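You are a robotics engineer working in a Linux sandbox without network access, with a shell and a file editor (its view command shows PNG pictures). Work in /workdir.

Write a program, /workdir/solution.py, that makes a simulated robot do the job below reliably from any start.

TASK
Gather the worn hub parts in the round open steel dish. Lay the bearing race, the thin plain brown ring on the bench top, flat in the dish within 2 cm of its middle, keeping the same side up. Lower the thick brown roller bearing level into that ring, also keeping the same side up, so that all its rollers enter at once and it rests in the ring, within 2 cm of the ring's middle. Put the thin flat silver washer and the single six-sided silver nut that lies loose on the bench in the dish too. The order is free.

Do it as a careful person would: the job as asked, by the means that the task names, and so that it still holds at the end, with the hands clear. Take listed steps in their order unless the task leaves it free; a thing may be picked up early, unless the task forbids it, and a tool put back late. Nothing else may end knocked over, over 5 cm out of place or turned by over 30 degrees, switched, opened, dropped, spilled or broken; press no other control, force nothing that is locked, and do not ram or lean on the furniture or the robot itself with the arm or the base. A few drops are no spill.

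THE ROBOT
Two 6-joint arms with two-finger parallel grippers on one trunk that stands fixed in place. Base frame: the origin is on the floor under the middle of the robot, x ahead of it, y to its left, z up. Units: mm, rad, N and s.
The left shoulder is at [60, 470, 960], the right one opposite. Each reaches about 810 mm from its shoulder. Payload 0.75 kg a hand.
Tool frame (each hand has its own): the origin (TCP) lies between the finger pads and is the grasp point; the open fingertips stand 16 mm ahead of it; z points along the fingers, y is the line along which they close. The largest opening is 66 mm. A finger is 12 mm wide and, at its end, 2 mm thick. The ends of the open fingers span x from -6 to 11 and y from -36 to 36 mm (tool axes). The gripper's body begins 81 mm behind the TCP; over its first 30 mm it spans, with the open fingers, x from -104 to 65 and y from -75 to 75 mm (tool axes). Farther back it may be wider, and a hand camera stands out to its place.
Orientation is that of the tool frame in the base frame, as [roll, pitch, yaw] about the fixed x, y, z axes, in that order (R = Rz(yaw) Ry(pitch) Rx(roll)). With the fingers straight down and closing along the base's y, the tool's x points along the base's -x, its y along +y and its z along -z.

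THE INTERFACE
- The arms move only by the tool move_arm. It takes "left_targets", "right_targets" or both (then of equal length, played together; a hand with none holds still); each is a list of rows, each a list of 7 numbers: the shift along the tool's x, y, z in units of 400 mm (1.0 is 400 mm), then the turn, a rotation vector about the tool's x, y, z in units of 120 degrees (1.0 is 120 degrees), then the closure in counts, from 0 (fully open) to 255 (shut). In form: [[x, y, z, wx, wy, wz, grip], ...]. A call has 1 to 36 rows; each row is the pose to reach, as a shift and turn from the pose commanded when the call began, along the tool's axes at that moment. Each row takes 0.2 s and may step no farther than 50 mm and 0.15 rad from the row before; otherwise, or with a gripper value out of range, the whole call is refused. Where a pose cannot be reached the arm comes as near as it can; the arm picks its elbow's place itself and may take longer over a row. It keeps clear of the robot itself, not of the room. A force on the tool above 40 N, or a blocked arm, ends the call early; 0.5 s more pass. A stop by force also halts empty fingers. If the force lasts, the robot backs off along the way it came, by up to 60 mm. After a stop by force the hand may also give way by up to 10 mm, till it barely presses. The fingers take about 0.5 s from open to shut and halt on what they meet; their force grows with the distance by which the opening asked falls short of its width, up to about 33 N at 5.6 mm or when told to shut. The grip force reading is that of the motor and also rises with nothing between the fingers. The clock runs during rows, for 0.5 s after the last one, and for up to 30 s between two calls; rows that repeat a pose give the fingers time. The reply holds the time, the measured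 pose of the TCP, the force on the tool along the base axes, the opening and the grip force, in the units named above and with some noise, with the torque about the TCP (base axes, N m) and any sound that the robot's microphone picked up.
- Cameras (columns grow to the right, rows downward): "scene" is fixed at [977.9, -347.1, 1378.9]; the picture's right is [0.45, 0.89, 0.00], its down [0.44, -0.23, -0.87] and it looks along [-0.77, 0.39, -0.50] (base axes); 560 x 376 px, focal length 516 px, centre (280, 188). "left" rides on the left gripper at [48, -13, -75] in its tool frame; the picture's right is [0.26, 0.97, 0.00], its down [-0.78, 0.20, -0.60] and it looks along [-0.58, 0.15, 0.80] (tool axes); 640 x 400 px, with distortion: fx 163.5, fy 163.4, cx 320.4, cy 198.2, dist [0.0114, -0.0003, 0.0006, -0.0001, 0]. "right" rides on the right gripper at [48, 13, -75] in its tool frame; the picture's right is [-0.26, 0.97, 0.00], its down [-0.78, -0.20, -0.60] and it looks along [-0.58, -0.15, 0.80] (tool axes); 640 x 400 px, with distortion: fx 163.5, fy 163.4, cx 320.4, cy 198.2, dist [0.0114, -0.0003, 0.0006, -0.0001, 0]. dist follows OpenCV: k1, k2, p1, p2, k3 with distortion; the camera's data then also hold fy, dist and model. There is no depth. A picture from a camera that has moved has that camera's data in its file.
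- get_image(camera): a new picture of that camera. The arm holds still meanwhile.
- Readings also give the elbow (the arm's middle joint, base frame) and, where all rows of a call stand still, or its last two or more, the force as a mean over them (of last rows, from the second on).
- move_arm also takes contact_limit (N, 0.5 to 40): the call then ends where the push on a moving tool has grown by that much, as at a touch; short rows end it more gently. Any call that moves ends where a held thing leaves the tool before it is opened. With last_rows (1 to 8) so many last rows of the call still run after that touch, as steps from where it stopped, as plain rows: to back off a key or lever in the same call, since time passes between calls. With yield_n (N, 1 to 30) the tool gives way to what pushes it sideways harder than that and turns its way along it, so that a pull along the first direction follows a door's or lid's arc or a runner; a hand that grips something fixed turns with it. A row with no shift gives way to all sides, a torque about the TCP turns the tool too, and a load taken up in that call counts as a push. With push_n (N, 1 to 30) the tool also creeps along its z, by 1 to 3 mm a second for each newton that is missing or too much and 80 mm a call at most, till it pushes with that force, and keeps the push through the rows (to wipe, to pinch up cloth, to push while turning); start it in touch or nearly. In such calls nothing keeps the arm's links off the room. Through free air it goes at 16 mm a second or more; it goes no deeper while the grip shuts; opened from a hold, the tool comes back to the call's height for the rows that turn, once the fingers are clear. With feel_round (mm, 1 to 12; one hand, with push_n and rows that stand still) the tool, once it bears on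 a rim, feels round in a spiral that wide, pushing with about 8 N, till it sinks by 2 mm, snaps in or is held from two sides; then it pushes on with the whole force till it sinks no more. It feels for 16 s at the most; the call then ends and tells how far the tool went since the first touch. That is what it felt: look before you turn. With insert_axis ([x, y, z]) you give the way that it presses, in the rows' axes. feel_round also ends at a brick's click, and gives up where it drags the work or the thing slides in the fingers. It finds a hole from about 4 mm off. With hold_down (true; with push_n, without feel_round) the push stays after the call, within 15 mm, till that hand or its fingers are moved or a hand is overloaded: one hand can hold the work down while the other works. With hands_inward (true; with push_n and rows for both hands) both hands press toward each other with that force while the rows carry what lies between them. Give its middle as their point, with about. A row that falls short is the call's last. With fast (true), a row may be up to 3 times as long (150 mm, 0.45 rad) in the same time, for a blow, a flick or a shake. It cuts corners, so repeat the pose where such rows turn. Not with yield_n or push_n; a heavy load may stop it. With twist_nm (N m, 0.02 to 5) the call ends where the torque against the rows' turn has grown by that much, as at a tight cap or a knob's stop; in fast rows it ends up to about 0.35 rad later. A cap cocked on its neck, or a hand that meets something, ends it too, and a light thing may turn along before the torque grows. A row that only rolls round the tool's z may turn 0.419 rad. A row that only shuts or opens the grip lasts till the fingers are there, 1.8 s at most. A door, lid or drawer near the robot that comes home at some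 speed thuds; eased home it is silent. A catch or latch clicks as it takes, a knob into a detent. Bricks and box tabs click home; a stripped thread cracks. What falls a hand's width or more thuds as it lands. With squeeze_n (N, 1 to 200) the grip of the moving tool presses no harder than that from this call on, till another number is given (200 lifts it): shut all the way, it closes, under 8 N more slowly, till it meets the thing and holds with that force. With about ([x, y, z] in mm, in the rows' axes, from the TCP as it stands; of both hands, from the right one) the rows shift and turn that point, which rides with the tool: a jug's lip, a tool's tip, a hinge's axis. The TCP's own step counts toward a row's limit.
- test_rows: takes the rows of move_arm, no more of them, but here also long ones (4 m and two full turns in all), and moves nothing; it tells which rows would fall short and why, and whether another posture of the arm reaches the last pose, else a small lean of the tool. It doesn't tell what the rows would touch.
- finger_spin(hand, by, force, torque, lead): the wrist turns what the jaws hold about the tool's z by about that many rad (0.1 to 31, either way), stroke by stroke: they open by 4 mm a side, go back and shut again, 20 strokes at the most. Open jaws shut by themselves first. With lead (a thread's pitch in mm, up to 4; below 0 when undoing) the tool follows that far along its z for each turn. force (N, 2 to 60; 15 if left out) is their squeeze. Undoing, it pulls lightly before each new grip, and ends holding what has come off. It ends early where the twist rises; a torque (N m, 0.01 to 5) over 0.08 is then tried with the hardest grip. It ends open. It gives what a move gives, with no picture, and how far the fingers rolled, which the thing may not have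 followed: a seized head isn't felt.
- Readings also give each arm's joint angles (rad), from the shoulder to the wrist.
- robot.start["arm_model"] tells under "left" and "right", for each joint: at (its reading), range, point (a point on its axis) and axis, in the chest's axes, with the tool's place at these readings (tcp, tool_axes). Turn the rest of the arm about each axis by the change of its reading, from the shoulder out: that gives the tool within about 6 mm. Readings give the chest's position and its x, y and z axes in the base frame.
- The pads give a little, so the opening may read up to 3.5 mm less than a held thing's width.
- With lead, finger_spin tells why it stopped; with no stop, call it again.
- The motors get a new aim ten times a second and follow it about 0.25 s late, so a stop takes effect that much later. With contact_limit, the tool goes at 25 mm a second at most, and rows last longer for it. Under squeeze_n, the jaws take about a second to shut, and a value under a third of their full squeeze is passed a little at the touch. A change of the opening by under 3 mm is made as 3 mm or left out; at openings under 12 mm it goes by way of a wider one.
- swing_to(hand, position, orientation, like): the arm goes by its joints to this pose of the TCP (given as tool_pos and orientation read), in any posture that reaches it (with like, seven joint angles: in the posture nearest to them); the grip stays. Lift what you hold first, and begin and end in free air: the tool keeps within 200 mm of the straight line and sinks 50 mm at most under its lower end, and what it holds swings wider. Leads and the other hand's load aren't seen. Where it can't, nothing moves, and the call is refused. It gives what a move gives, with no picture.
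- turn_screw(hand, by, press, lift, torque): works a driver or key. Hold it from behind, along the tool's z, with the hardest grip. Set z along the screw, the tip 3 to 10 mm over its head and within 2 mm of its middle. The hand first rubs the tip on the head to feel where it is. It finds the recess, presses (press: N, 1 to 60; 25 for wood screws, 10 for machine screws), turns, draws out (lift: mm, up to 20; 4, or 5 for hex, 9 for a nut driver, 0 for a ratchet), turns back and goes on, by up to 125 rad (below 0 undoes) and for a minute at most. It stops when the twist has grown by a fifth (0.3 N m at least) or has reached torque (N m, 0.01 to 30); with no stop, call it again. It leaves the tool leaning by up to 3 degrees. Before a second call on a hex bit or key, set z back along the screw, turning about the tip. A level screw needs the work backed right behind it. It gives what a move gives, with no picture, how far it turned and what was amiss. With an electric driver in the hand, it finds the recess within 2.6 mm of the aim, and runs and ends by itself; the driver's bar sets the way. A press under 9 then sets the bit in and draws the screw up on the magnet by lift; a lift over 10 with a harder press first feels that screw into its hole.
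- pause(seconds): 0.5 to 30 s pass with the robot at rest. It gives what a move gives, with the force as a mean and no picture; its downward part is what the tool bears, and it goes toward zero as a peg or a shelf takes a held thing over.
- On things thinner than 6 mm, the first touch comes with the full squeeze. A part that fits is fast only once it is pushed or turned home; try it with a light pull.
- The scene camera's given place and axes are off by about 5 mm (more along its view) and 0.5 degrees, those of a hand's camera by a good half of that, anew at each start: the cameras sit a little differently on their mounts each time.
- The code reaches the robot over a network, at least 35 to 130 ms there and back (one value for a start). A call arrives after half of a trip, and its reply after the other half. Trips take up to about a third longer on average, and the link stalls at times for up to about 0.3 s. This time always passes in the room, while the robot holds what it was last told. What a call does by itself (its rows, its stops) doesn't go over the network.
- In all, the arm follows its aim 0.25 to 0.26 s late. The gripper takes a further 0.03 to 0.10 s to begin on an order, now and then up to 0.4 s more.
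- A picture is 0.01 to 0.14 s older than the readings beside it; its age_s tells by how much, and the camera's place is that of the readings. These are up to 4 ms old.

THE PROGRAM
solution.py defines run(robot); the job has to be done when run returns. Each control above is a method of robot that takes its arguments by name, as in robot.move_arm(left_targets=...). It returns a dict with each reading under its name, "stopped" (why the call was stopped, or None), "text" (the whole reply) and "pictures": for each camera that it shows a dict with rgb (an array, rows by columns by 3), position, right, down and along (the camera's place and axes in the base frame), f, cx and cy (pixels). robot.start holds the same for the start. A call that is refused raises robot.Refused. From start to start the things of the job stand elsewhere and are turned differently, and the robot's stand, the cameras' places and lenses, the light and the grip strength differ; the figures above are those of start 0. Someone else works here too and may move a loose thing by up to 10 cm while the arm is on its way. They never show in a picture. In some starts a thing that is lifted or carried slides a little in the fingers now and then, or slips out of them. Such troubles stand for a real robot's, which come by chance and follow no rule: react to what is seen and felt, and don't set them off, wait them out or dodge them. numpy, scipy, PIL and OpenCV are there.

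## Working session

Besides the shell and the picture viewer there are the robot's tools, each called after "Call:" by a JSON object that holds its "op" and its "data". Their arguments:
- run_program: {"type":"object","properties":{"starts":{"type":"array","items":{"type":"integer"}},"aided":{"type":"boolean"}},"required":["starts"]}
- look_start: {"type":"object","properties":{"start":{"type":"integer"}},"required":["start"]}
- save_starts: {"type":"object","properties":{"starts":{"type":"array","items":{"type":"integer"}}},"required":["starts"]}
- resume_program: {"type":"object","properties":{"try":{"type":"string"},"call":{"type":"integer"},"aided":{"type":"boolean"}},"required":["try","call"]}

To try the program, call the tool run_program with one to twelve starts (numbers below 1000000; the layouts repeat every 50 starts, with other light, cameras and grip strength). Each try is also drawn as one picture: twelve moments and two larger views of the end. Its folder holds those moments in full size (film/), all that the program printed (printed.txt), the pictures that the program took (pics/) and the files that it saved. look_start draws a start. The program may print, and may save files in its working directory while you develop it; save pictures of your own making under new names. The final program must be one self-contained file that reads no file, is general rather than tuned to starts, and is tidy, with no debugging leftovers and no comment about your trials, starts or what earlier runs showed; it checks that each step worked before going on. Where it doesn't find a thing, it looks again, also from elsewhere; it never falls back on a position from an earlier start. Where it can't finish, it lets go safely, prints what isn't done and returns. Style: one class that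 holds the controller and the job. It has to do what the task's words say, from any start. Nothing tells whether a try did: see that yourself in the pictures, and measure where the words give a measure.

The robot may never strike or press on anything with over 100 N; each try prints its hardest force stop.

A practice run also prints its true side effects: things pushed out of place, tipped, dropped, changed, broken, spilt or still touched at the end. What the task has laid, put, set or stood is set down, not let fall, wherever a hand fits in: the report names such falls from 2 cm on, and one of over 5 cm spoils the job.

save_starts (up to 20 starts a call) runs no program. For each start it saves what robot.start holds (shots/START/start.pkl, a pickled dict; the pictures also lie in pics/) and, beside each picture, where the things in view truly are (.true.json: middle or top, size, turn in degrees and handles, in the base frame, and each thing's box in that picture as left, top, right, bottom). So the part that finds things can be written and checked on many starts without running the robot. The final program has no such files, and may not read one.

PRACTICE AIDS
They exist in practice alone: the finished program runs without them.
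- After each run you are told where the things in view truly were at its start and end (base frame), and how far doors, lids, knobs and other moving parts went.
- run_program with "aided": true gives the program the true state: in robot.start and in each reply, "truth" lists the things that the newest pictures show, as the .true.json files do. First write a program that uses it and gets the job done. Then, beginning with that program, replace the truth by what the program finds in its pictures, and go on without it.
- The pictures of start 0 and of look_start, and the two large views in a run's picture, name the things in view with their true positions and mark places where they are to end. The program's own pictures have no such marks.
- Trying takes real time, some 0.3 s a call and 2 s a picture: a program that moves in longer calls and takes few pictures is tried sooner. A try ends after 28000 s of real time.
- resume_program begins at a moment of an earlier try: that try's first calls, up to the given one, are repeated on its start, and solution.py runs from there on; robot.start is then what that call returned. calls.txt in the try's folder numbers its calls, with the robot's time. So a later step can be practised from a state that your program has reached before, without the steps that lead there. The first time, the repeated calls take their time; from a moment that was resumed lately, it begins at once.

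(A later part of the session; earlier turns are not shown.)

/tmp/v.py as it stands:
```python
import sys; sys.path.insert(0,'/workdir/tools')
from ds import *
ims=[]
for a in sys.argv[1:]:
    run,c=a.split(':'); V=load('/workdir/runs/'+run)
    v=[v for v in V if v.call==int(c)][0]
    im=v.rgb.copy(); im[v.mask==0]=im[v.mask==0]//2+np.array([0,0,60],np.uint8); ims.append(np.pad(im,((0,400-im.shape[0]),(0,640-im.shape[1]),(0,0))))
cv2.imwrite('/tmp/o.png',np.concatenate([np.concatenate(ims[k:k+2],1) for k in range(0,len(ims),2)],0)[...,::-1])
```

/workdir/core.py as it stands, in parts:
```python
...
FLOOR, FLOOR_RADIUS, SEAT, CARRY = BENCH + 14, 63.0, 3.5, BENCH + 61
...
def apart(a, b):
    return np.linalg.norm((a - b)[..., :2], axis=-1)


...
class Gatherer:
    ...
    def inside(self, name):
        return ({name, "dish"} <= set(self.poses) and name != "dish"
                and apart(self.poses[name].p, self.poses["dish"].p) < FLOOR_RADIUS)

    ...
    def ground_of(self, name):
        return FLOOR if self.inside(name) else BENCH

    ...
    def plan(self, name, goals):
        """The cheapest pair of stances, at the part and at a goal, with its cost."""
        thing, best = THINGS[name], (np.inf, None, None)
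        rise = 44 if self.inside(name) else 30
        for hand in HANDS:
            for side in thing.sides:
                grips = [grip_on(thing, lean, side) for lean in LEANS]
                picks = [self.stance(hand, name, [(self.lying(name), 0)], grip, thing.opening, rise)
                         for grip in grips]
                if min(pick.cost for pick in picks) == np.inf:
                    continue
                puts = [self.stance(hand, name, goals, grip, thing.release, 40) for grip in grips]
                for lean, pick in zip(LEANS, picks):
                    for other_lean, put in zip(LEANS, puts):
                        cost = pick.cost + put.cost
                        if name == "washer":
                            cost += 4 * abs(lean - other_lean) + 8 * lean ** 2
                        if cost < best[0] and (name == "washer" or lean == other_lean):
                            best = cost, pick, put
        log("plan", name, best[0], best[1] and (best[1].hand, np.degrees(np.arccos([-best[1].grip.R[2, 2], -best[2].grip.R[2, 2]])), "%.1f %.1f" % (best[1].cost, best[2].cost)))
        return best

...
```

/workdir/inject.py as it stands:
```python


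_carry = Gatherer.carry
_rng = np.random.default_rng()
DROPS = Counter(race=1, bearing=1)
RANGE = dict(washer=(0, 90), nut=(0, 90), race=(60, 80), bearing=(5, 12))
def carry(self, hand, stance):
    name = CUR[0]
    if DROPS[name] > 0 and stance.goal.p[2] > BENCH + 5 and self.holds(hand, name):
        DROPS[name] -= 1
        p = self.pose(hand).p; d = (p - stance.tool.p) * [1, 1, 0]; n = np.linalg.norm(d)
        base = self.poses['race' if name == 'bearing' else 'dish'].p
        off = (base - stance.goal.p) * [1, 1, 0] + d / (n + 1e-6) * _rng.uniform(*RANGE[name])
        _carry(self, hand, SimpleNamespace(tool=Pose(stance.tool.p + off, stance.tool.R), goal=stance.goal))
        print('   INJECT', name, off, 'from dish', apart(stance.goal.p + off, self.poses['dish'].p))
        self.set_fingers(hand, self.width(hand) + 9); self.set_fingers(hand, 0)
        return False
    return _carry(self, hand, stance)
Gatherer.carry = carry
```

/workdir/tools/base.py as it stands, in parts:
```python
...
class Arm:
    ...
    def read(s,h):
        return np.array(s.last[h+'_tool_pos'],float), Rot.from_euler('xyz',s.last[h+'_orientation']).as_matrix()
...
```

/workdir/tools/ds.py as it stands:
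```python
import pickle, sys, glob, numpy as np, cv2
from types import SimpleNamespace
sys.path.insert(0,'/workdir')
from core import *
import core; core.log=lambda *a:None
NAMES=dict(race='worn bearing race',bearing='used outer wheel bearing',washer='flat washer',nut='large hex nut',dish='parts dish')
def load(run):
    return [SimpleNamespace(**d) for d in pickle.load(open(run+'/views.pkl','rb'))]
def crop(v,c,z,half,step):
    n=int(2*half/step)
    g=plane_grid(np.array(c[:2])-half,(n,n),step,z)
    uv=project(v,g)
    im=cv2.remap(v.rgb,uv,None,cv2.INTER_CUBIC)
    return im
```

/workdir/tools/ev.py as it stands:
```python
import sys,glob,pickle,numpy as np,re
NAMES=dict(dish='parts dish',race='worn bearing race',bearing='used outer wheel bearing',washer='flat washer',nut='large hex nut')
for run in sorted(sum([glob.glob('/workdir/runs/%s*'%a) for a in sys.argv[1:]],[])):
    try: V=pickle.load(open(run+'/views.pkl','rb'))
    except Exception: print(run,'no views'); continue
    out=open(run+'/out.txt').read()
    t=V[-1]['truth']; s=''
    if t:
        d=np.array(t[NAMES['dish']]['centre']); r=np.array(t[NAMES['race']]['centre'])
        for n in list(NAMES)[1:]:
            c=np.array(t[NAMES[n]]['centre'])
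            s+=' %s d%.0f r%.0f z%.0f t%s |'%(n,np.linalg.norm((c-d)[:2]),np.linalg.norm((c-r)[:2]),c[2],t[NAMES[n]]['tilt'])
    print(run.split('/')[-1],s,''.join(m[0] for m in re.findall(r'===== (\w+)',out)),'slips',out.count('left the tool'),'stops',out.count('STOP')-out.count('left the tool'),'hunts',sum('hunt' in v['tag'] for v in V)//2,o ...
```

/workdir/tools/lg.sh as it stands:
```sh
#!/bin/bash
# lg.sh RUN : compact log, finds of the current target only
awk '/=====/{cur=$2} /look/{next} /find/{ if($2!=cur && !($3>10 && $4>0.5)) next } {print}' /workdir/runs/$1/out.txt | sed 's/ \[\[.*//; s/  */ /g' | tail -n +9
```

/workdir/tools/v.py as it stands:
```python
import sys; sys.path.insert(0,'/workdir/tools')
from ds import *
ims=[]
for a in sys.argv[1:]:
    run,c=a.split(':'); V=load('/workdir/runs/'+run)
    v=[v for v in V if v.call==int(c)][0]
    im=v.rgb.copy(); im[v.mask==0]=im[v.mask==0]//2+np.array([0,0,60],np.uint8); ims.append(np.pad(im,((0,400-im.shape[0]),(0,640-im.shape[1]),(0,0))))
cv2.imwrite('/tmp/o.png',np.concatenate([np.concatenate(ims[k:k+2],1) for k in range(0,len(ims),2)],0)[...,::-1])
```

Call:
{"op": "run_program", "data": {"starts": [151], "aided": true}}

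```text
start 151: the program ran to its end; ended at 827 s after 350 calls; force stops 0; side effects: none; picture: runs/028_start151/film.png
truly, at the start (base frame, mm): worn bearing race middle [498.0, 2.0, 907.0], turned 44.0 degrees; dish top [519.0, -144.0, 914.0], turned -175.0 degrees; used outer wheel bearing middle [471.0, -275.0, 908.0], turned -37.0 degrees; flat washer middle [384.0, -27.0, 901.0], turned -93.0 degrees; parts dish middle [519.0, -144.0, 921.0], turned -175.0 degrees; large hex nut middle [370.0, -200.0, 905.0], turned -90.0 degrees; red shop rag middle [430.0, 529.0, 903.0], its own corners [[311.0, 644.0, 901.0], [316.0, 417.0, 901.0], [549.0, 418.0, 901.0], [550.0, 644.0, 901.0]], 97% lying open; grease brush middle [398.0, 363.0, 904.0], turned -89.0 degrees; hub dust cap middle [610.0, 530.0, 920.0], turned -90.0 degrees; hub dust cap middle [630.0, 620.0, 920.0], turned -90.0 degrees
truly, at the end (base frame, mm): worn bearing race middle [531.0, -157.0, 921.0], turned 45.0 degrees; dish top [522.0, -166.0, 914.0], turned 178.0 degrees; used outer wheel bearing middle [531.0, -157.0, 926.0], turned -66.0 degrees; parts dish middle [522.0, -166.0, 921.0], turned 178.0 degrees; grease brush middle [398.0, 363.0, 904.0], turned -89.0 degrees; red shop rag middle [430.0, 529.0, 903.0], its own corners [[311.0, 644.0, 901.0], [316.0, 417.0, 901.0], [549.0, 418.0, 901.0], [550.0, 644.0, 901.0]], 97% lying open; hand ratchet drive square middle [550.0, 310.0, 921.0], turned to -0.0 degrees (shut 0.0, open 360.0); hand ratchet reverse lever middle [546.0, 281.0, 919.0], turned to -30.0 degrees (shut -30.0, open 30.0); hand ratchet middle [550.0, 218.0, 910.0], turned -90.0 degrees; hub dust cap middle [610.0, 530.0, 920.0],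 turned -90.0 degrees; short socket middle [641.0, -496.0, 918.0], turned -103.0 degrees; short socket middle [633.0, -524.0, 918.0], turned -105.0 degrees; short socket middle [625.0, -550.0, 918.0], turned -109.0 degrees; short socket middle [604.0, -616.0, 917.0], turned -107.0 degrees; cordless ratchet drive square middle [680.0, 350.0, 931.0], turned to 0.0 degrees (shut 0.0, open 360.0); socket tray middle [654.0, -518.0, 919.0], turned -105.0 degrees
truly, parts that move: hand ratchet reverse lever turns from -30 (shut) to 30 (open) degrees: -30 at the start, -30 to -30 on the way, -30 at the end; hand ratchet drive square turns from 0 (shut) to 360 (open) degrees: -0 at the start, -0 to -0 on the way, -0 at the end; cordless ratchet trigger slides from 0 (shut) to 4 (open) mm: -0 at the start, -0 to -0 on the way, -0 at the end; cordless ratchet reverse lever turns from -30 (shut) to 30 (open) degrees: -30 at the start, -30 to -30 on the way, -30 at the end; cordless ratchet drive square turns from 0 (shut) to 360 (open) degrees: 0 at the start, 0 to 0 on the way, 0 at the end
All parts are in the dish.
```

```bash
cd /workdir && python3 tools/ev.py 028; tools/lg.sh 028_start151 | awk '/INJECT/{f=1} f' | cut -c1-150 | grep -v -E "find (race|bearing) 140 (-9|0\.[0123])| 1040\. \]| 1100\.\]" | head -70
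```

```text
028_start151  race d13 r0 z921 t0 | bearing d13 r0 z926 t0 | washer d43 r54 z915 t0 | nut d42 r54 z919 t0 | wnrrrrrrbb slips 0 stops 0 hunts 46 All parts are in the dish.
 INJECT race [-27.7 68.8 -0. ] from dish 73.1772903066019
 67 t121 r to [ 455.5 -70. 1047. ] err [ 0.5 -0.4 1.1] [ 0. 0.3 -0.2] el 1.25 F [ 1 0 -9] w 13.0 0.0
 find race 140 0.58 [509. -61.6 925. ] 57.16
 find race 140 0.62 [509.1 -61.7 925.9] 60.47
 HUNT race [509.1 -61.7 925.9] 60 TRUE [507.0, -55.0, 930.0] 54 [892.0, 969.0]
 ===== race 2 False
 plan race 12.48 ('right', array([45., 45.]), '6.6 5.9')
 109 t239 r to [ 431.2 -58.3 1011.7] err [0.2 0.5 1. ] [ 0.2 0.2 -0.1] el 0.78 F [-15 -24 -8] w 65.9 0.1
 find race 7 0.31 [510.3 -62.4 925.4] 53.27
 find race 140 0.59 [508.7 -61.6 925.5] 57.24
 find race 140 0.63 [509.1 -61.8 925.7] 59.62
 HUNT race [509.1 -61.8 925.7] 60 TRUE [507.0, -55.0, 930.0] 54 [892.0, 969.0]
 ===== race 3 False
 plan race 12.72 ('right', array([45., 45.]), '6.8 5.9')
 151 t349 r to [ 431.4 -59.6 1012.3] err [0.8 0.1 1.4] [ 0.3 0.2 -0.3] el 0.77 F [-13 -22 -8] w 65.9 0.1
 find race 7 0.28 [511.4 -62.9 925. ] 50.09
 find race 140 0.59 [508.3 -61.2 926. ] 57.33
 find race 140 0.63 [509. -61.9 925.9] 60.73
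 HUNT race [509. -61.9 925.9] 61 TRUE [507.0, -55.0, 930.0] 54 [892.0, 969.0]
 ===== race 4 False
 plan race 13.53 ('right', array([45., 45.]), '7.8 5.7')
 193 t461 r to [ 435.4 -38.2 1003.3] err [-0.3 -0.1 0.5] [0.2 0.5 0.1] el 0.79 F [-12 -27 -6] w 65.9 0.0
 find race 7 0.35 [506.1 -66.6 926.4] 52.28
 195 t464 r to [471.5 -21.7 934.6] err [-1. 2. 3.] [ 0.4 0.4 -0.2] el 1.10 F [-1 3 8] w 65.8 0.1
 find race 7 0.25 [502.6 -66.2 924.6] 49.25
 find race 125 0.21 [453.6 -48.7 900. ] 0.00
 197 t468 r to [ 423.6 -13.8 1025.2] err [-0.3 0.4 -0.2] [ 0.5 -0.1 0.2] el 1.05 F [ 4 6 -6] w 65.9 0.0
 find race 140 0.59 [508.7 -61.8 925.7] 56.28
 find race 140 0.62 [509.7 -62.4 924.9] 60.53
 HUNT race [509.7 -62.4 924.9] 61 TRUE [507.0, -55.0, 930.0] 54 [892.0, 969.0]
 ===== race 5 False
 plan race 11.96 ('right', array([45., 45.]), '6.1 5.9')
 239 t585 r to [ 432.5 -57.4 1011.4] err [-0.2 0.6 0.9] [ 0.1 0.2 -0. ] el 0.78 F [-14 -25 -8] w 65.9 0.0
 find race 7 0.30 [510.8 -62.5 925.4] 53.24
 find race 140 0.59 [508.1 -61.2 926.4] 56.53
 find race 140 0.62 [509.3 -61.8 925.6] 60.63
 HUNT race [509.3 -61.8 925.6] 61 TRUE [507.0, -55.0, 930.0] 54 [892.0, 969.0]
 ===== race 6 False
 plan race 11.76 ('right', array([45., 45.]), '5.9 5.9')
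 281 t704 r to [ 432.3 -56. 1011.2] err [0.1 1. 1.8] [ 0.4 0.2 -0.2] el 0.77 F [-14 -25 -9] w 65.9 0.0
 find race 7 0.34 [509.8 -62. 925. ] 53.49
 283 t708 r to [476.4 -18.6 941.8] err [-1.4 -1.1 -6.2] [-0.8 0.7 0.3] el 0.39 F [-16 -22 -4] w 65.9 0.0
 284 t709 r nu [476.4 -18.6 941.8] err [0.5 0.6 2.4] [ 0.2 -0. -0.3] el 0.32 F [-12 -17 -2] w 65.9 0.1
 find race 7 0.39 [512.8 -62.4 924.6] 53.16
 find race 125 0.25 [510.2 -62.3 900. ] 0.00
 287 t714 r to [483. -41.2 926.3] err [-0. 1.2 -3.7] [-0.1 0.1 -0. ] el 0.62 F [22 31 2] w 24.1 0.1
 288 t715 r nu [483. -41.2 926.3] err [0.6 1. 4.1] [0.1 0.2 0.1] el 0.59 F [-3 -2 -8] w 24.1 0.0
 289 t716 r nu [483. -41.2 926.3] err [0.2 0.5 2.2] [ 0. 0.2 -0. ] el 0.60 F [22 29 3] w 24.1 0.1
 290 t717 r nu [483. -41.2 926.3] err [0.3 0.2 0.2] [-0.2 -0. 0.1] el 0.61 F [13 18 0] w 24.1 0.0
 closed 5.20 33.50 [0.1 0.2 1. ]
 292 t720 r to [483.2 -41. 981.6] err [-12.6 -11.4 -40.6] [-6.4 4.5 0.8] el 0.40 F [-17 -21 -3] w 5.2 33.2
 293 t722 r to [483.2 -41. 981.6] err [-13.7 -10.8 -46.9] [-6.9 4.9 1.1] el 0.40 F [ 8 15 6] w 5.5 33.1
 294 t724 r to [483.2 -41. 981.6] err [-13.5 -12.7 -38.8] [-6.5 4.9 0.5] el 0.38 F [13 21 2] w 5.2 32.6
 295 t727 r to [ 498.5 -136.5 981.6] err [-0.5 -0.5 -0.9] [-0.7 -0.2 -0.2] el 1.53 F [18 10 -2] w 5.0 33.1
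 grip race 0.55 [-2.2 1. -0.6] [-0. 0.9 0. ]
 find dish 125 0.69 [ 522.2 -167.9 900. ] 0.00
 297 t729 r to [ 498.5 -136.3 982.2] err [ 1.2 -2.6 -0.9] [-0.3 0.1 -0.2] el 1.53 F [ 6 2 -7] w 5.0 32.7
 298 t730 r to [ 502.5 -156.2 982.2] err [ 0. -1.1 -0.7] [-0.4 0.1 -0.1] el 1.58 F [19 8 -1] w 5.0 32.9
 grip race 0.57 [ 0. -0. -0.4] [-0.3 0.8 -0. ]
 300 t733 r to [ 502.5 -156.6 943.7] err [ 0. -0.3 1.1] [-0.3 -0.3 0.1] el 1.65 F [2 1 5] w 5.0 32.7
 grip race 0.56 [-0.7 -0. 0.3] [ 0.7 -0.4 -0. ]
 302 t736 r to [ 502.5 -155.7 932.5] err [ 0.9 -0. 2.8] [ 0. -0.2 -0.2] el 1.66 F [ 3 -1 7] w 5.0 33.2
 before [ 0.9 -0. 0.3]
 303 t737 r to [ 503.4 -155.7 932.3] err [0.5 0.8 3. ] [ 0.3 -0.3 0.2] el 1.66 F [3 0 9] w 5.0 33.1
 down [1.5 0.7 0.2]
 305 t742 r to [ 490.8 -195.8 1027.1] err [-0.8 -1.6 -0.9] [-0.1 0.1 -0.1] el 1.64 F [ 8 4 -5] w 13.0 0.1
 find race 7 0.75 [ 533. -160.9 914. ] 0.00
 ===== bearing 1 False
 plan bearing 0.68 ('right', array([13., 13.]), '0.3 0.3')
 308 t748 r to [ 459.6 -281.7 1019.5] err [ 0.2 -0.3 0.6] [ 0.2 -0.1 -0.2] el 1.56 F [-14 -8 -6] w 66.0 0.1
```

```bash
cd /workdir && python3 - <<'E'
s=open('core.py').read()
def rep(a,b,n=1):
    global s
    assert s.count(a)==n,(a,s.count(a)); s=s.replace(a,b)
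rep('''        rise = 44 if self.inside(name) else 30
''','''        at_rim = apart(self.poses[name].p, self.poses["dish"].p) < 110
        rise = CARRY - 3 - self.ground_of(name) if at_rim else 30
''')
open('core.py','w').write(s)
E
tools/lg.sh 028_start151 | awk '/INJECT bearing/{f=1} f' | cut -c1-150 | grep -v -E "find (race|bearing) 140 (-9|0\.[0123])| 1040\. \]| 1100\.\]" | head -70; cat core.py devlog.py inject.py > solution.py
```

```text
 INJECT bearing [-3.3 -6.2 -0. ] from dish 7.921790162026736
 320 t770 r to [ 516.2 -175.2 1063.2] err [-0.3 0.6 -1. ] [0.1 0.1 0.1] el 0.78 F [ 1 0 -9] w 65.9 0.1
 322 t773 r to [ 494. -202. 1040.] err [ 0.6 0.3 -0.7] [ 0. -0. -0.5] el 1.14 F [21 12 7] w 65.9 0.0
 find bearing 140 0.55 [ 534. -160.1 917.5] 0.00
 find bearing 140 0.69 [ 531.8 -164.7 921.9] 19.52
 HUNT bearing [ 531.8 -164.7 921.9] 20 TRUE [532.0, -160.0, 930.0] 19 [911.0, 948.0]
 ===== bearing 2 False
 plan bearing 7.09 ('right', array([33., 33.]), '6.2 0.9')
 326 t788 r to [ 523. -173.3 1038.3] err [ 0.3 -0. 0.7] [0.1 0.1 0. ] el 0.77 F [-24 -13 -11] w 65.9 0.1
 find bearing 7 0.62 [ 531.7 -165.6 923.6] 19.31
 328 t791 r to [ 534.7 -149.4 978.1] err [ 1. -0.5 1.2] [-0.1 -0.1 -0.2] el 0.84 F [6 2 7] w 65.9 0.0
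 find bearing 7 0.77 [ 531.6 -165. 922.9] 18.29
 331 t796 r to [ 533. -158.5 951.1] err [-0.3 0.6 -0.8] [ 0.1 -0.1 0.1] el 1.00 F [23 14 2] w 65.9 0.1
 closed 55.10 33.00 [-0.4 0.4 -0.9]
 333 t799 r to [ 532.6 -158.1 989.9] err [ 0.3 -0.7 -1.8] [-0.2 0.1 0. ] el 0.88 F [-19 -10 -8] w 55.1 32.6
 334 t801 r to [ 530.8 -161.1 989.9] err [-0.5 -0.7 -0.9] [-0.2 0.2 0.3] el 1.42 F [20 11 1] w 55.1 33.0
 grip bearing 0.86 [ 0.1 0.1 -0.2] [ 0.6 -0.5 0. ]
 336 t804 r to [ 528.7 -161.5 961.6] err [ 0.4 -0.2 0.5] [ 0.3 -0.1 -0.2] el 1.49 F [2 0 6] w 55.1 33.1
 grip bearing 0.88 [-0.4 0.1 0.1] [-0.1 0.3 -0. ]
 338 t806 r nu [ 529.4 -160.8 957.4] err [-1.1 -0.5 -0.4] [ 0.3 -0.4 0.1] el 1.51 F [3 1 6] w 55.1 33.3
 339 t807 r nu [ 529.4 -160.8 957.4] err [ 0.3 -0.1 -0.5] [ 0.1 -0.7 0.1] el 1.50 F [-11 -9 -3] w 55.1 32.8
 340 t809 r to [ 529.4 -160.8 943.9] err [-0.6 1.3 3.1] [ 0.5 -0.4 0. ] el 1.52 F [-2 -2 6] w 55.1 33.1
 before [-0.6 1.3 0.6]
 341 t810 r to [ 528.9 -159.5 944.1] err [0. 0.1 2.9] [ 0. -0. -0.1] el 1.52 F [-4 -2 7] w 55.1 32.4
 down [-0.6 1.4 0.5]
 343 t814 r to [ 528.7 -159.1 976.9] err [-0.2 0.6 1.2] [0.3 0.1 0.1] el 1.46 F [ 0 0 -9] w 66.0 0.0
 345 t817 r to [ 501.2 -176.6 1042.4] err [-0.4 0. 0.4] [-0.1 0. 0.2] el 1.46 F [ 1 1 -9] w 66.0 0.0
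 find bearing 7 0.85 [ 531.7 -157.9 917.5] 0.00
All parts are in the dish.
```

Call:
{"op": "run_program", "data": {"starts": [152,153,157,156], "aided": true}}

```text
start 152: the program ran to its end; ended at 545 s after 237 calls; force stops 0; side effects: old race tipped; old race doesn't lie flat; picture: runs/029_start152/film.png
truly, at the start (base frame, mm): worn bearing race middle [306.0, -47.0, 907.0], turned -133.0 degrees; dish top [470.0, -67.0, 914.0], turned -98.0 degrees; used outer wheel bearing middle [368.0, -375.0, 908.0], turned 6.0 degrees; flat washer middle [272.0, -154.0, 901.0], turned 35.0 degrees; parts dish middle [470.0, -67.0, 921.0], turned -98.0 degrees; large hex nut middle [320.0, -200.0, 905.0], turned -90.0 degrees; red shop rag middle [380.0, 529.0, 903.0], its own corners [[261.0, 644.0, 901.0], [266.0, 417.0, 901.0], [499.0, 418.0, 901.0], [500.0, 644.0, 901.0]], 97% lying open; grease brush middle [348.0, 363.0, 904.0], turned -89.0 degrees; hub dust cap middle [560.0, 530.0, 920.0], turned -90.0 degrees; hand ratchet drive square middle [500.0, 310.0, 921.0], turned to -0.0 degrees (shut 0.0, open 360.0); hand ratchet reverse lever middle [496.0, 281.0, 919.0], turned to -30.0 degrees (shut -30.0, open 30.0); hub dust cap middle [580.0, 620.0, 920.0], turned -90.0 degrees; cordless ratchet drive square middle [630.0, 350.0, 931.0], turned to 0.0 degrees (shut 0.0, open 360.0); hand ratchet middle [500.0, 218.0, 910.0], turned -90.0 degrees; short socket middle [591.0, -496.0, 918.0], turned -103.0 degrees; cordless ratchet middle [630.0, 239.0, 921.0], turned 100.0 degrees
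truly, at the end (base frame, mm): worn bearing race middle [385.0, -93.0, 931.0], turned -136.0 degrees; dish top [470.0, -67.0, 914.0], turned -98.0 degrees; used outer wheel bearing middle [368.0, -375.0, 908.0], turned 6.0 degrees; flat washer middle [440.0, -96.0, 915.0], turned 31.0 degrees; parts dish middle [470.0, -67.0, 921.0], turned -98.0 degrees; large hex nut middle [480.0, -109.0, 919.0], turned -16.0 degrees; grease brush middle [348.0, 363.0, 904.0], turned -89.0 degrees; red shop rag middle [380.0, 529.0, 903.0], its own corners [[261.0, 644.0, 901.0], [266.0, 417.0, 901.0], [499.0, 418.0, 901.0], [500.0, 644.0, 901.0]], 97% lying open; hand ratchet drive square middle [500.0, 310.0, 921.0], turned to -0.0 degrees (shut 0.0, open 360.0); hand ratchet reverse lever middle [496.0, 281.0, 919.0], turned to -30.0 degrees (shut -30.0, open 30.0); hand ratchet middle [500.0, 218.0, 910.0], turned -90.0 degrees; short socket middle [591.0, -496.0, 918.0], turned -103.0 degrees; short socket middle [583.0, -524.0, 918.0], turned -105.0 degrees; short socket middle [568.0, -574.0, 918.0], turned -35.0 degrees; cordless ratchet drive square middle [630.0, 350.0, 931.0], turned to 0.0 degrees (shut 0.0, open 360.0); cordless ratchet reverse lever middle [626.0, 319.0, 929.0], turned to -30.0 degrees (shut -30.0, open 30.0)
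truly, parts that move: hand ratchet drive square turns from 0 (shut) to 360 (open) degrees: -0 at the start, -0 to -0 on the way, -0 at the end; hand ratchet reverse lever turns from -30 (shut) to 30 (open) degrees: -30 at the start, -30 to -30 on the way, -30 at the end; cordless ratchet drive square turns from 0 (shut) to 360 (open) degrees: 0 at the start, 0 to 0 on the way, 0 at the end; cordless ratchet trigger slides from 0 (shut) to 4 (open) mm: -0 at the start, -0 to -0 on the way, -0 at the end; cordless ratchet reverse lever turns from -30 (shut) to 30 (open) degrees: -30 at the start, -30 to -30 on the way, -30 at the end
Not in place: race, bearing

start 153: the program ran to its end; ended at 367 s after 166 calls; force stops 0; side effects: none; picture: runs/029_start153/film.png
truly, at the start (base frame, mm): worn bearing race middle [414.0, 53.0, 907.0], turned 3.0 degrees; dish top [478.0, -98.0, 914.0], turned 17.0 degrees; used outer wheel bearing middle [378.0, -250.0, 908.0], turned 122.0 degrees; flat washer middle [279.0, -129.0, 901.0], turned 150.0 degrees; parts dish middle [478.0, -98.0, 921.0], turned 17.0 degrees; large hex nut middle [320.0, -150.0, 905.0], turned -90.0 degrees; grease brush middle [348.0, 413.0, 904.0], turned -89.0 degrees; red shop rag middle [380.0, 579.0, 903.0], its own corners [[261.0, 694.0, 901.0], [266.0, 467.0, 901.0], [499.0, 468.0, 901.0], [500.0, 694.0, 901.0]], 97% lying open; hand ratchet drive square middle [500.0, 360.0, 921.0], turned to -0.0 degrees (shut 0.0, open 360.0); hand ratchet reverse lever middle [496.0, 331.0, 919.0], turned to -30.0 degrees (shut -30.0, open 30.0); hub dust cap middle [560.0, 580.0, 920.0], turned -90.0 degrees; cordless ratchet drive square middle [630.0, 400.0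, 931.0], turned to 0.0 degrees (shut 0.0, open 360.0); hand ratchet middle [500.0, 268.0, 910.0], turned -90.0 degrees; cordless ratchet reverse lever middle [626.0, 369.0, 929.0], turned to -30.0 degrees (shut -30.0, open 30.0); hub dust cap middle [580.0, 670.0, 920.0], turned -90.0 degrees; cordless ratchet middle [630.0, 289.0, 921.0], turned 100.0 degrees
truly, at the end (base frame, mm): worn bearing race middle [488.0, -94.0, 921.0], turned -61.0 degrees; dish top [478.0, -98.0, 914.0], turned 17.0 degrees; used outer wheel bearing middle [488.0, -94.0, 926.0], turned 109.0 degrees; flat washer middle [446.0, -133.0, 915.0], turned 176.0 degrees; parts dish middle [478.0, -98.0, 921.0], turned 17.0 degrees; large hex nut middle [434.0, -98.0, 919.0], turned -134.0 degrees; grease brush middle [348.0, 413.0, 904.0], turned -89.0 degrees; hand ratchet drive square middle [500.0, 360.0, 921.0], turned to -0.0 degrees (shut 0.0, open 360.0); red shop rag middle [380.0, 579.0, 903.0], its own corners [[261.0, 694.0, 901.0], [266.0, 467.0, 901.0], [499.0, 468.0, 901.0], [500.0, 694.0, 901.0]], 97% lying open; hand ratchet middle [500.0, 268.0, 910.0], turned -90.0 degrees; short socket middle [583.0, -474.0, 918.0], turned -105.0 degrees; short socket middle [575.0, -500.0, 918.0], turned -109.0 degrees; short socket middle [591.0, -446.0, 918.0], turned -103.0 degrees; short socket middle [568.0, -524.0, 918.0], turned -35.0 degrees; hub dust cap middle [560.0, 580.0, 920.0], turned -90.0 degrees; socket tray middle [604.0, -468.0, 919.0], turned -105.0 degrees
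truly, parts that move: hand ratchet drive square turns from 0 (shut) to 360 (open) degrees: -0 at the start, -0 to -0 on the way, -0 at the end; hand ratchet reverse lever turns from -30 (shut) to 30 (open) degrees: -30 at the start, -30 to -30 on the way, -30 at the end; cordless ratchet drive square turns from 0 (shut) to 360 (open) degrees: 0 at the start, 0 to 0 on the way, 0 at the end; cordless ratchet reverse lever turns from -30 (shut) to 30 (open) degrees: -30 at the start, -30 to -30 on the way, -30 at the end; cordless ratchet trigger slides from 0 (shut) to 4 (open) mm: -0 at the start, -0 to -0 on the way, -0 at the end
All parts are in the dish.

start 157: the program ran to its end; ended at 399 s after 183 calls; force stops 0; side effects: none; picture: runs/029_start157/film.png
truly, at the start (base frame, mm): worn bearing race middle [359.0, 43.0, 907.0], turned 1.0 degrees; dish top [460.0, -80.0, 914.0], turned -90.0 degrees; used outer wheel bearing middle [331.0, -320.0, 908.0], turned 83.0 degrees; flat washer middle [287.0, -108.0, 901.0], turned 148.0 degrees; parts dish middle [460.0, -80.0, 921.0], turned -90.0 degrees; large hex nut middle [320.0, -150.0, 905.0], turned -90.0 degrees; grease brush middle [349.0, 413.0, 904.0], turned -89.0 degrees; red shop rag middle [380.0, 579.0, 903.0], its own corners [[261.0, 694.0, 901.0], [266.0, 467.0, 901.0], [499.0, 468.0, 901.0], [500.0, 694.0, 901.0]], 97% lying open; hand ratchet drive square middle [500.0, 360.0, 921.0], turned to -0.0 degrees (shut 0.0, open 360.0); hub dust cap middle [560.0, 580.0, 920.0], turned -90.0 degrees; cordless ratchet drive square middle [630.0, 400.0, 931.0], turned to 0.0 degrees (shut 0.0, open 360.0); hand ratchet middle [500.0, 268.0, 910.0], turned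 -90.0 degrees; hub dust cap middle [580.0, 670.0, 920.0], turned -90.0 degrees; cordless ratchet middle [630.0, 289.0, 921.0], turned 100.0 degrees; cordless ratchet trigger middle [630.0, 240.0, 946.0], slid to -0.0 (shut 0.0, open 4.0); short socket middle [591.0, -446.0, 918.0], turned -103.0 degrees
truly, at the end (base frame, mm): worn bearing race middle [460.0, -70.0, 921.0], turned -56.0 degrees; dish top [460.0, -80.0, 914.0], turned -90.0 degrees; used outer wheel bearing middle [460.0, -70.0, 926.0], turned 76.0 degrees; flat washer middle [427.0, -111.0, 915.0], turned 134.0 degrees; parts dish middle [460.0, -80.0, 921.0], turned -90.0 degrees; large hex nut middle [469.0, -119.0, 919.0], turned -34.0 degrees; grease brush middle [349.0, 413.0, 904.0], turned -89.0 degrees; hand ratchet drive square middle [500.0, 360.0, 921.0], turned to -0.0 degrees (shut 0.0, open 360.0); red shop rag middle [380.0, 579.0, 903.0], its own corners [[261.0, 694.0, 901.0], [266.0, 467.0, 901.0], [499.0, 468.0, 901.0], [500.0, 694.0, 901.0]], 97% lying open; hand ratchet middle [500.0, 268.0, 910.0], turned -90.0 degrees; short socket middle [583.0, -474.0, 918.0], turned -105.0 degrees; short socket middle [574.0, -500.0, 918.0], turned -109.0 degrees; short socket middle [591.0, -446.0, 918.0], turned -103.0 degrees; short socket middle [568.0, -524.0, 918.0], turned -35.0 degrees; hub dust cap middle [560.0, 580.0, 920.0], turned -90.0 degrees; socket tray middle [604.0, -468.0, 919.0], turned -105.0 degrees
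truly, parts that move: hand ratchet drive square turns from 0 (shut) to 360 (open) degrees: -0 at the start, -0 to -0 on the way, -0 at the end; cordless ratchet drive square turns from 0 (shut) to 360 (open) degrees: 0 at the start, 0 to 0 on the way, 0 at the end; cordless ratchet trigger slides from 0 (shut) to 4 (open) mm: -0 at the start, -0 to -0 on the way, -0 at the end; hand ratchet reverse lever turns from -30 (shut) to 30 (open) degrees: -30 at the start, -30 to -30 on the way, -30 at the end; cordless ratchet reverse lever turns from -30 (shut) to 30 (open) degrees: -30 at the start, -30 to -30 on the way, -30 at the end
All parts are in the dish.

start 156: the program ran to its end; ended at 846 s after 346 calls; force stops 0; side effects: old bearing tipped; picture: runs/029_start156/film.png
truly, at the start (base frame, mm): worn bearing race middle [436.0, 7.0, 907.0], turned 79.0 degrees; dish top [488.0, -136.0, 914.0], turned -162.0 degrees; used outer wheel bearing middle [461.0, -410.0, 908.0], turned -106.0 degrees; flat washer middle [320.0, -74.0, 901.0], turned -48.0 degrees; parts dish middle [488.0, -136.0, 921.0], turned -162.0 degrees; large hex nut middle [370.0, -200.0, 905.0], turned -90.0 degrees; red shop rag middle [430.0, 529.0, 903.0], its own corners [[311.0, 644.0, 901.0], [316.0, 417.0, 901.0], [549.0, 418.0, 901.0], [550.0, 644.0, 901.0]], 97% lying open; grease brush middle [398.0, 363.0, 904.0], turned -89.0 degrees; hub dust cap middle [610.0, 530.0, 920.0], turned -90.0 degrees; hand ratchet drive square middle [550.0, 310.0, 921.0], turned to -0.0 degrees (shut 0.0, open 360.0); hand ratchet reverse lever middle [546.0, 281.0, 919.0], turned to -30.0 degrees (shut -30.0, open 30.0); hub dust cap middle [630.0, 620.0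, 920.0], turned -90.0 degrees; cordless ratchet drive square middle [680.0, 350.0, 931.0], turned to 0.0 degrees (shut 0.0, open 360.0); hand ratchet middle [550.0, 218.0, 910.0], turned -90.0 degrees; cordless ratchet middle [680.0, 239.0, 921.0], turned 100.0 degrees; cordless ratchet trigger middle [680.0, 190.0, 946.0], slid to -0.0 (shut 0.0, open 4.0)
truly, at the end (base frame, mm): worn bearing race middle [486.0, -127.0, 921.0], turned 112.0 degrees; dish top [488.0, -136.0, 914.0], turned -163.0 degrees; used outer wheel bearing middle [477.0, -220.0, 927.0], turned -32.0 degrees; flat washer middle [475.0, -177.0, 915.0], turned -31.0 degrees; parts dish middle [488.0, -136.0, 921.0], turned -163.0 degrees; large hex nut middle [536.0, -124.0, 919.0], turned -102.0 degrees; grease brush middle [398.0, 363.0, 904.0], turned -89.0 degrees; red shop rag middle [430.0, 529.0, 903.0], its own corners [[311.0, 644.0, 901.0], [316.0, 417.0, 901.0], [549.0, 418.0, 901.0], [550.0, 644.0, 901.0]], 97% lying open; hand ratchet drive square middle [550.0, 310.0, 921.0], turned to -0.0 degrees (shut 0.0, open 360.0); hand ratchet reverse lever middle [546.0, 281.0, 919.0], turned to -30.0 degrees (shut -30.0, open 30.0); hand ratchet middle [550.0, 218.0, 910.0], turned -90.0 degrees; short socket middle [641.0, -496.0, 918.0], turned -103.0 degrees; short socket middle [633.0, -524.0, 918.0], turned -105.0 degrees; short socket middle [610.0, -595.0, 917.0], turned -139.0 degrees; cordless ratchet drive square middle [680.0, 350.0, 931.0], turned to 0.0 degrees (shut 0.0, open 360.0); cordless ratchet reverse lever middle [676.0, 319.0, 929.0], turned to -30.0 degrees (shut -30.0, open 30.0)
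truly, parts that move: hand ratchet drive square turns from 0 (shut) to 360 (open) degrees: -0 at the start, -0 to -0 on the way, -0 at the end; hand ratchet reverse lever turns from -30 (shut) to 30 (open) degrees: -30 at the start, -30 to -30 on the way, -30 at the end; cordless ratchet drive square turns from 0 (shut) to 360 (open) degrees: 0 at the start, 0 to 0 on the way, 0 at the end; cordless ratchet trigger slides from 0 (shut) to 4 (open) mm: -0 at the start, -0 to -0 on the way, -0 at the end; cordless ratchet reverse lever turns from -30 (shut) to 30 (open) degrees: -30 at the start, -30 to -30 on the way, -30 at the end
Not in place: bearing
```

```bash
cd /workdir && python3 tools/ev.py 029; for s in 152 153 156 157; do echo == $s; grep -E "INJECT|HUNT|=====|plan|closed|STOP" runs/029_start$s/out.txt | awk '/INJECT/{f=1} f' | cut -c1-130 | head -40; done
```

```text
029_start152  race d89 r0 z931 t55 | bearing d324 r283 z908 t0 | washer d42 r55 z915 t0 | nut d43 r96 z919 t0 | wnrrrrrrrrrrrr slips 0 stops 0 hunts 28 Not in place: race, bearing
029_start153  race d11 r0 z921 t0 | bearing d11 r0 z926 t0 | washer d47 r57 z915 t0 | nut d44 r54 z919 t0 | wwnrrbb slips 1 stops 0 hunts 9 All parts are in the dish.
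029_start156  race d9 r0 z921 t0 | bearing d85 r93 z927 t79 | washer d43 r51 z915 t0 | nut d49 r50 z919 t0 | wnrrrbbbbbbbbbbbb slips 2 stops 0 hunts 40 Not in place: bearing
029_start157  race d10 r0 z921 t0 | bearing d10 r0 z926 t1 | washer d45 r53 z915 t0 | nut d40 r50 z919 t0 | wnrrbb slips 0 stops 0 hunts 12 All parts are in the dish.
== 152
   INJECT race [-73.4 -25.5  -0. ] from dish 68.86687284286013
   HUNT race [391.3 -93.2 927.9] 54 TRUE [385.0, -94.0, 931.0] 55 [893.0, 968.0]
       ===== race 3 False
       plan race 4.01 ('right', array([20., 20.]), '0.8 3.2')
       ===== race 4 False
       plan race 4.84 ('right', array([27., 27.]), '1.5 3.4')
       ===== race 5 False
       plan race 4.45 ('right', array([13., 13.]), '0.8 3.7')
   HUNT race [391.9 -94.6 926.7] 55 TRUE [385.0, -94.0, 931.0] 55 [893.0, 968.0]
       ===== race 6 False
       plan race 4.06 ('right', array([20., 20.]), '0.8 3.2')
       ===== race 7 False
       plan race 4.23 ('right', array([20., 20.]), '1.0 3.2')
       ===== race 8 False
       plan race 4.29 ('right', array([20., 20.]), '1.1 3.2')
   HUNT race [391.6 -93.8 926.8] 55 TRUE [385.0, -93.0, 931.0] 55 [893.0, 968.0]
       ===== race 9 False
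       plan race 4.22 ('right', array([20., 20.]), '0.8 3.4')
       ===== race 10 False
       plan race 4.81 ('right', array([27., 27.]), '1.2 3.6')
       ===== race 11 False
       plan race 4.22 ('right', array([20., 20.]), '0.8 3.4')
       ===== race 12 False
       plan race 4.89 ('right', array([27., 27.]), '1.3 3.6')
== 153
   INJECT race [-34.3  56.7  -0. ] from dish 67.4154163661121
   HUNT race [442.3 -27.4 927. ] 59 TRUE [440.0, -20.0, 931.0] 56 [890.0, 972.0]
       ===== race 2 False
       plan race 5.17 ('right', array([39., 39.]), '2.0 3.1')
       closed 4.80 33.00 [0.3 2.1 1.7]
       ===== bearing 1 False
       plan bearing 0.69 ('right', array([13., 13.]), '0.3 0.3')
       closed 55.80 33.00 [ 0.5 -1.5 -0.6]
   INJECT bearing [-6.8 -9.8 -0. ] from dish 7.6749013649955415
   HUNT bearing [ 485.  -103.1  922. ] 19 TRUE [486.0, -98.0, 930.0] 19 [909.0, 950.0]
       ===== bearing 2 False
       plan bearing 5.91 ('right', array([33., 33.]), '5.0 0.9')
       closed 55.40 33.70 [-1.3 -1.  -0.8]
== 156
   INJECT race [-25.6  53.   -0. ] from dish 65.48801628195429
   HUNT race [469.4 -58.5 928. ] 61 TRUE [469.0, -53.0, 932.0] 58 [892.0, 972.0]
       ===== race 2 False
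       plan race 12.44 ('right', array([45., 45.]), '3.0 9.4')
       closed 5.20 31.00 [-0.8 -0.1 -1. ]
   STOP 103 move_arm stopped in row 2 (right hand): the held thing left the tool; the commanded pose is now the measured one
   HUNT race [ 493.1 -136.8  914. ] 0 TRUE [493.0, -136.0, 922.0] 1 [914.0, 930.0]
       ===== race 3 False
       plan race 3.87 ('right', array([6., 6.]), '0.3 3.6')
       closed 6.50 30.60 [ 1.3 -0.  -1.4]
       ===== bearing 1 False
       plan bearing 0.52 ('right', array([6., 6.]), '0.2 0.4')
       ===== bearing 2 False
       plan bearing 0.59 ('right', array([6., 6.]), '0.2 0.4')
       closed 55.20 30.90 [ 0.5 -1.  -0.2]
   STOP 144 move_arm stopped in row 10 (right hand): the held thing left the tool; the commanded pose is now the measured one
   INJECT bearing [-1.2 -8.6 -0. ] from dish 2.5158381040167637
   HUNT bearing [ 479.3 -130.8  930.5] 38 TRUE [477.0, -220.0, 927.0] 79 [888.0, 965.0]
       ===== bearing 3 False
       plan bearing 7.41 ('right', array([6., 6.]), '7.0 0.4')
   HUNT bearing [ 480.1 -129.5  928.2] 36 TRUE [477.0, -220.0, 927.0] 79 [888.0, 965.0]
       ===== bearing 4 False
       plan bearing 5.83 ('right', array([6., 6.]), '5.5 0.4')
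   HUNT bearing [ 478.4 -128.3  929.4] 34 TRUE [477.0, -220.0, 927.0] 79 [888.0, 965.0]
       ===== bearing 5 False
       plan bearing 4.84 ('right', array([6., 6.]), '4.5 0.3')
       ===== bearing 6 False
       plan bearing 6.16 ('right', array([6., 6.]), '5.8 0.3')
       ===== bearing 7 False
       plan bearing 6.05 ('right', array([13., 13.]), '5.7 0.3')
       ===== bearing 8 False
       plan bearing 3.44 ('right', array([6., 6.]), '3.1 0.3')
       ===== bearing 9 False
       plan bearing 4.24 ('right', array([6., 6.]), '3.9 0.3')
       ===== bearing 10 False
       plan bearing 6.43 ('right', array([6., 6.]), '6.1 0.4')
       ===== bearing 11 False
       plan bearing 3.22 ('right', array([13., 13.]), '2.9 0.3')
   HUNT bearing [ 479.9 -129.6  928.7] 36 TRUE [477.0, -220.0, 927.0] 79 [888.0, 965.0]
       ===== bearing 12 False
== 157
   INJECT race [-50.6  37.9  -0. ] from dish 62.54429547068476
   HUNT race [404.1 -29.5 928.9] 63 TRUE [401.0, -21.0, 932.0] 62 [889.0, 975.0]
       ===== race 2 False
       plan race 5.42 ('right', array([20., 20.]), '1.7 3.7')
       closed 4.80 32.60 [1.8 0.2 2.5]
       ===== bearing 1 False
       plan bearing 0.68 ('right', array([13., 13.]), '0.3 0.3')
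       closed 55.10 32.80 [ 0.5 -0.2  0.4]
   INJECT bearing [-2.6 -5.2 -0. ] from dish 5.757564701690291
   HUNT bearing [455.5 -78.8 921.4] 19 TRUE [458.0, -72.0, 930.0] 19 [910.0, 950.0]
       ===== bearing 2 False
       plan bearing 5.36 ('right', array([33., 33.]), '4.4 0.9')
       closed 55.90 33.10 [1.2 0.1 3.3]
```

```bash
cd /workdir && tools/lg.sh 029_start156 | awk '/===== bearing 2/{f=1} f' | cut -c1-170 | head -24; tools/lg.sh 029_start152 | awk '/===== race 3/{f=1} f' | cut -c1-170 | grep -v "1040\. \]" | head -30; python3 tools/v.py 029_start156:151 029_start156:153 029_start156:155 029_start156:157
```

```text
 ===== bearing 2 False
 plan bearing 0.59 ('right', array([6., 6.]), '0.2 0.4')
 136 t268 r to [ 432.8 -476.1 1020.7] err [0.5 0.7 0.9] [-0.1 0.3 0. ] el 1.73 F [16 1 4] w 66.0 0.1
 find bearing 7 0.83 [ 437.2 -476.2 900. ] 0.00
 138 t272 r to [ 439.1 -476.2 955.8] err [-1.6 0.2 0.5] [-0.1 0.1 -0.1] el 1.87 F [3 1 6] w 66.0 0.1
 find bearing 7 0.73 [ 437.3 -476. 900. ] 0.00
 141 t276 r to [ 439.1 -476. 927.8] err [ 0.3 -0.8 0.2] [-0.1 0.2 -0.1] el 1.92 F [3 0 6] w 66.0 0.0
 closed 55.20 30.90 [ 0.5 -1. -0.2]
 143 t281 r to [ 462.9 -306.1 988.8] err [ 1.2 0. -1. ] [-0.3 -0. -0.1] el 1.55 F [-15 -7 -7] w 55.2 31.1
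 STOP 144 move_arm stopped in row 10 (right hand): the held thing left the tool; the commanded pose is now the measured one
 144 t284 r to [ 486.2 -135.2 988.8] err [ -5.3 -35.2 -0.2] [-0.1 -0.1 -4.3] el 1.11 F [8 5 4] w 0.0 23.7
 INJECT bearing [-1.2 -8.6 -0. ] from dish 2.5158381040167637
 148 t291 r to [ 475.4 -173.9 1061.9] err [ 0.9 -0. -3.6] [-0.1 0.2 -0. ] el 0.86 F [-20 -16 -12] w 66.0 0.0
 150 t294 r to [ 450.5 -201. 1040. ] err [ 0.6 0.3 -3.2] [-0.5 0.3 -0.2] el 1.26 F [18 11 7] w 66.0 0.2
 152 t298 r to [ 442. -189. 1040.] err [ 0.8 -0.2 -1. ] [0. 0.1 0.3] el 1.27 F [-12 -10 -7] w 66.0 0.1
 find bearing 140 0.19 [ 373.9 -262.2 900. ] 0.00
 find bearing 140 0.40 [ 474.4 -132.2 914. ] 0.00
 find bearing 140 0.23 [ 487.2 -226. 917.8] 49.64
 find bearing 140 0.47 [ 479.3 -130.8 930.5] 38.39
 154 t310 r to [ 455.8 -173.4 1040. ] err [-1.1 -0.1 0.3] [ 0.2 -0.1 -0. ] el 1.21 F [-16 -10 -9] w 66.0 0.1
 156 t314 r to [ 444.4 -158.8 1040. ] err [ 0.5 -0.2 0.1] [-0.2 0. 0.2] el 1.20 F [-15 -13 -9] w 66.0 0.0
 158 t319 r to [ 330. -400. 1100.] err [-1.7 0.5 -0.8] [-0.2 0.5 -0.2] el 1.79 F [8 4 2] w 66.0 0.0
 159 t324 l to [ 402.9 -50.8 1040. ] err [ 0.8 0.3 -0.7] [-0.1 0.7 0. ] el 0.80 F [-13 23 -9] w 66.0 0.1
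 161 t328 l to [ 434.2 -28.8 1040. ] err [ 0.7 -0.3 -1.4] [0.2 0.2 0.3] el 0.81 F [-19 19 -8] w 66.0 0.0
 ===== race 3 False
 plan race 4.01 ('right', array([20., 20.]), '0.8 3.2')
 122 t255 l to [ 330. 400. 1100.] err [ 0.4 -0.3 -0.5] [ 0.4 0.1 -0.1] el 1.76 F [14 -4 6] w 66.0 0.1
 123 t259 r to [ 333.6 -146. 993.4] err [-0.2 -0.4 0.1] [ 0.2 0.5 -0.1] el 2.35 F [ -3 -12 2] w 66.0 0.1
 find race 7 0.39 [393.7 -91.6 924.1] 46.56
 ===== race 4 False
 plan race 4.84 ('right', array([27., 27.]), '1.5 3.4')
 125 t262 r to [ 317.5 -108.7 989.2] err [-0.2 0.1 -0.3] [0.1 0.3 0.1] el 2.35 F [ -6 -12 0] w 66.0 0.1
 find race 7 0.33 [396.4 -92.6 926. ] 52.37
 127 t265 r to [346.5 -81.6 953.1] err [0.1 0.5 1.1] [0.2 0.4 0.1] el 2.20 F [ -3 -12 4] w 66.0 0.1
 find race 7 0.43 [397.2 -93.4 928.2] 56.30
 129 t268 r to [ 293.4 -106.2 1002.4] err [ 0.6 -1.5 1.1] [ 0.2 -0.1 -0.1] el 2.31 F [ 5 13 -6] w 66.0 0.0
 ===== race 5 False
 plan race 4.45 ('right', array([13., 13.]), '0.8 3.7')
 131 t271 r to [316.3 -87.6 986. ] err [-1.3 0.6 -1.7] [0.1 0.3 0.3] el 2.11 F [ -3 -14 0] w 66.0 0.1
 find race 7 0.32 [398.8 -96.2 924.9] 51.36
 find race 140 0.34 [408.1 -92.8 900. ] 0.00
 find race 140 0.32 [ 481.1 -105.4 914. ] 0.00
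 find race 140 0.40 [390. -94.4 924.3] 48.11
 find race 140 0.32 [ 481.1 -105.4 914. ] 0.00
 141 t298 r to [ 330. -400. 1100.] err [-0.5 1.4 0.3] [-0.1 -0.1 -0.2] el 1.78 F [12 4 7] w 66.0 0.0
 find race 140 0.18 [448.8 -24.6 900. ] 0.00
 find race 140 0.31 [ 456.7 -101.6 914. ] 0.00
 find race 140 0.58 [391.9 -94.6 926.7] 55.04
 find race 140 0.31 [ 456.7 -101.6 914. ] 0.00
 find race 140 0.22 [ 416.7 -116.6 900. ] 0.00
 find race 140 0.26 [471.3 -35.4 914. ] 0.00
 find race 140 0.52 [391.2 -93.4 927.6] 53.72
 find race 140 0.26 [470.5 -35.1 916.7] 10.92
 find race 140 0.16 [456.8 -19.6 900. ] 0.00
```

View /tmp/o.png

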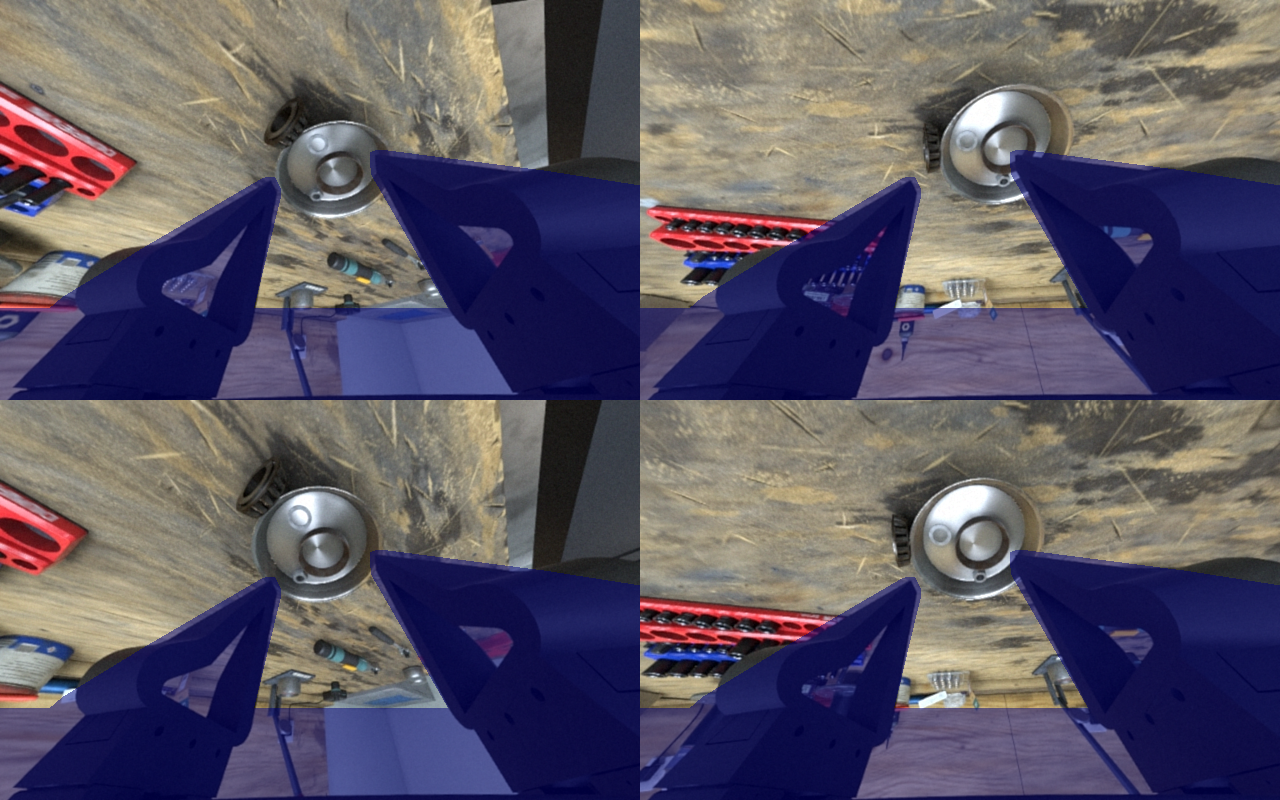

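```bash
cd /workdir && for f in runs/01[5-9]*/out.txt runs/02*/out.txt; do awk -v f=$(basename $(dirname $f)) '/=====/{cur=$2} /closed/{n=0; t0=t} / to | nu /{n++; t=substr($2,2)} /left the tool/{r=$7; getline nx; split(nx,a," "); print f, cur, "move#" n, "row", r, "dt", substr(a[2],2)-t0}' $f; done | column -t
```

```text
bash: column: command not found
```

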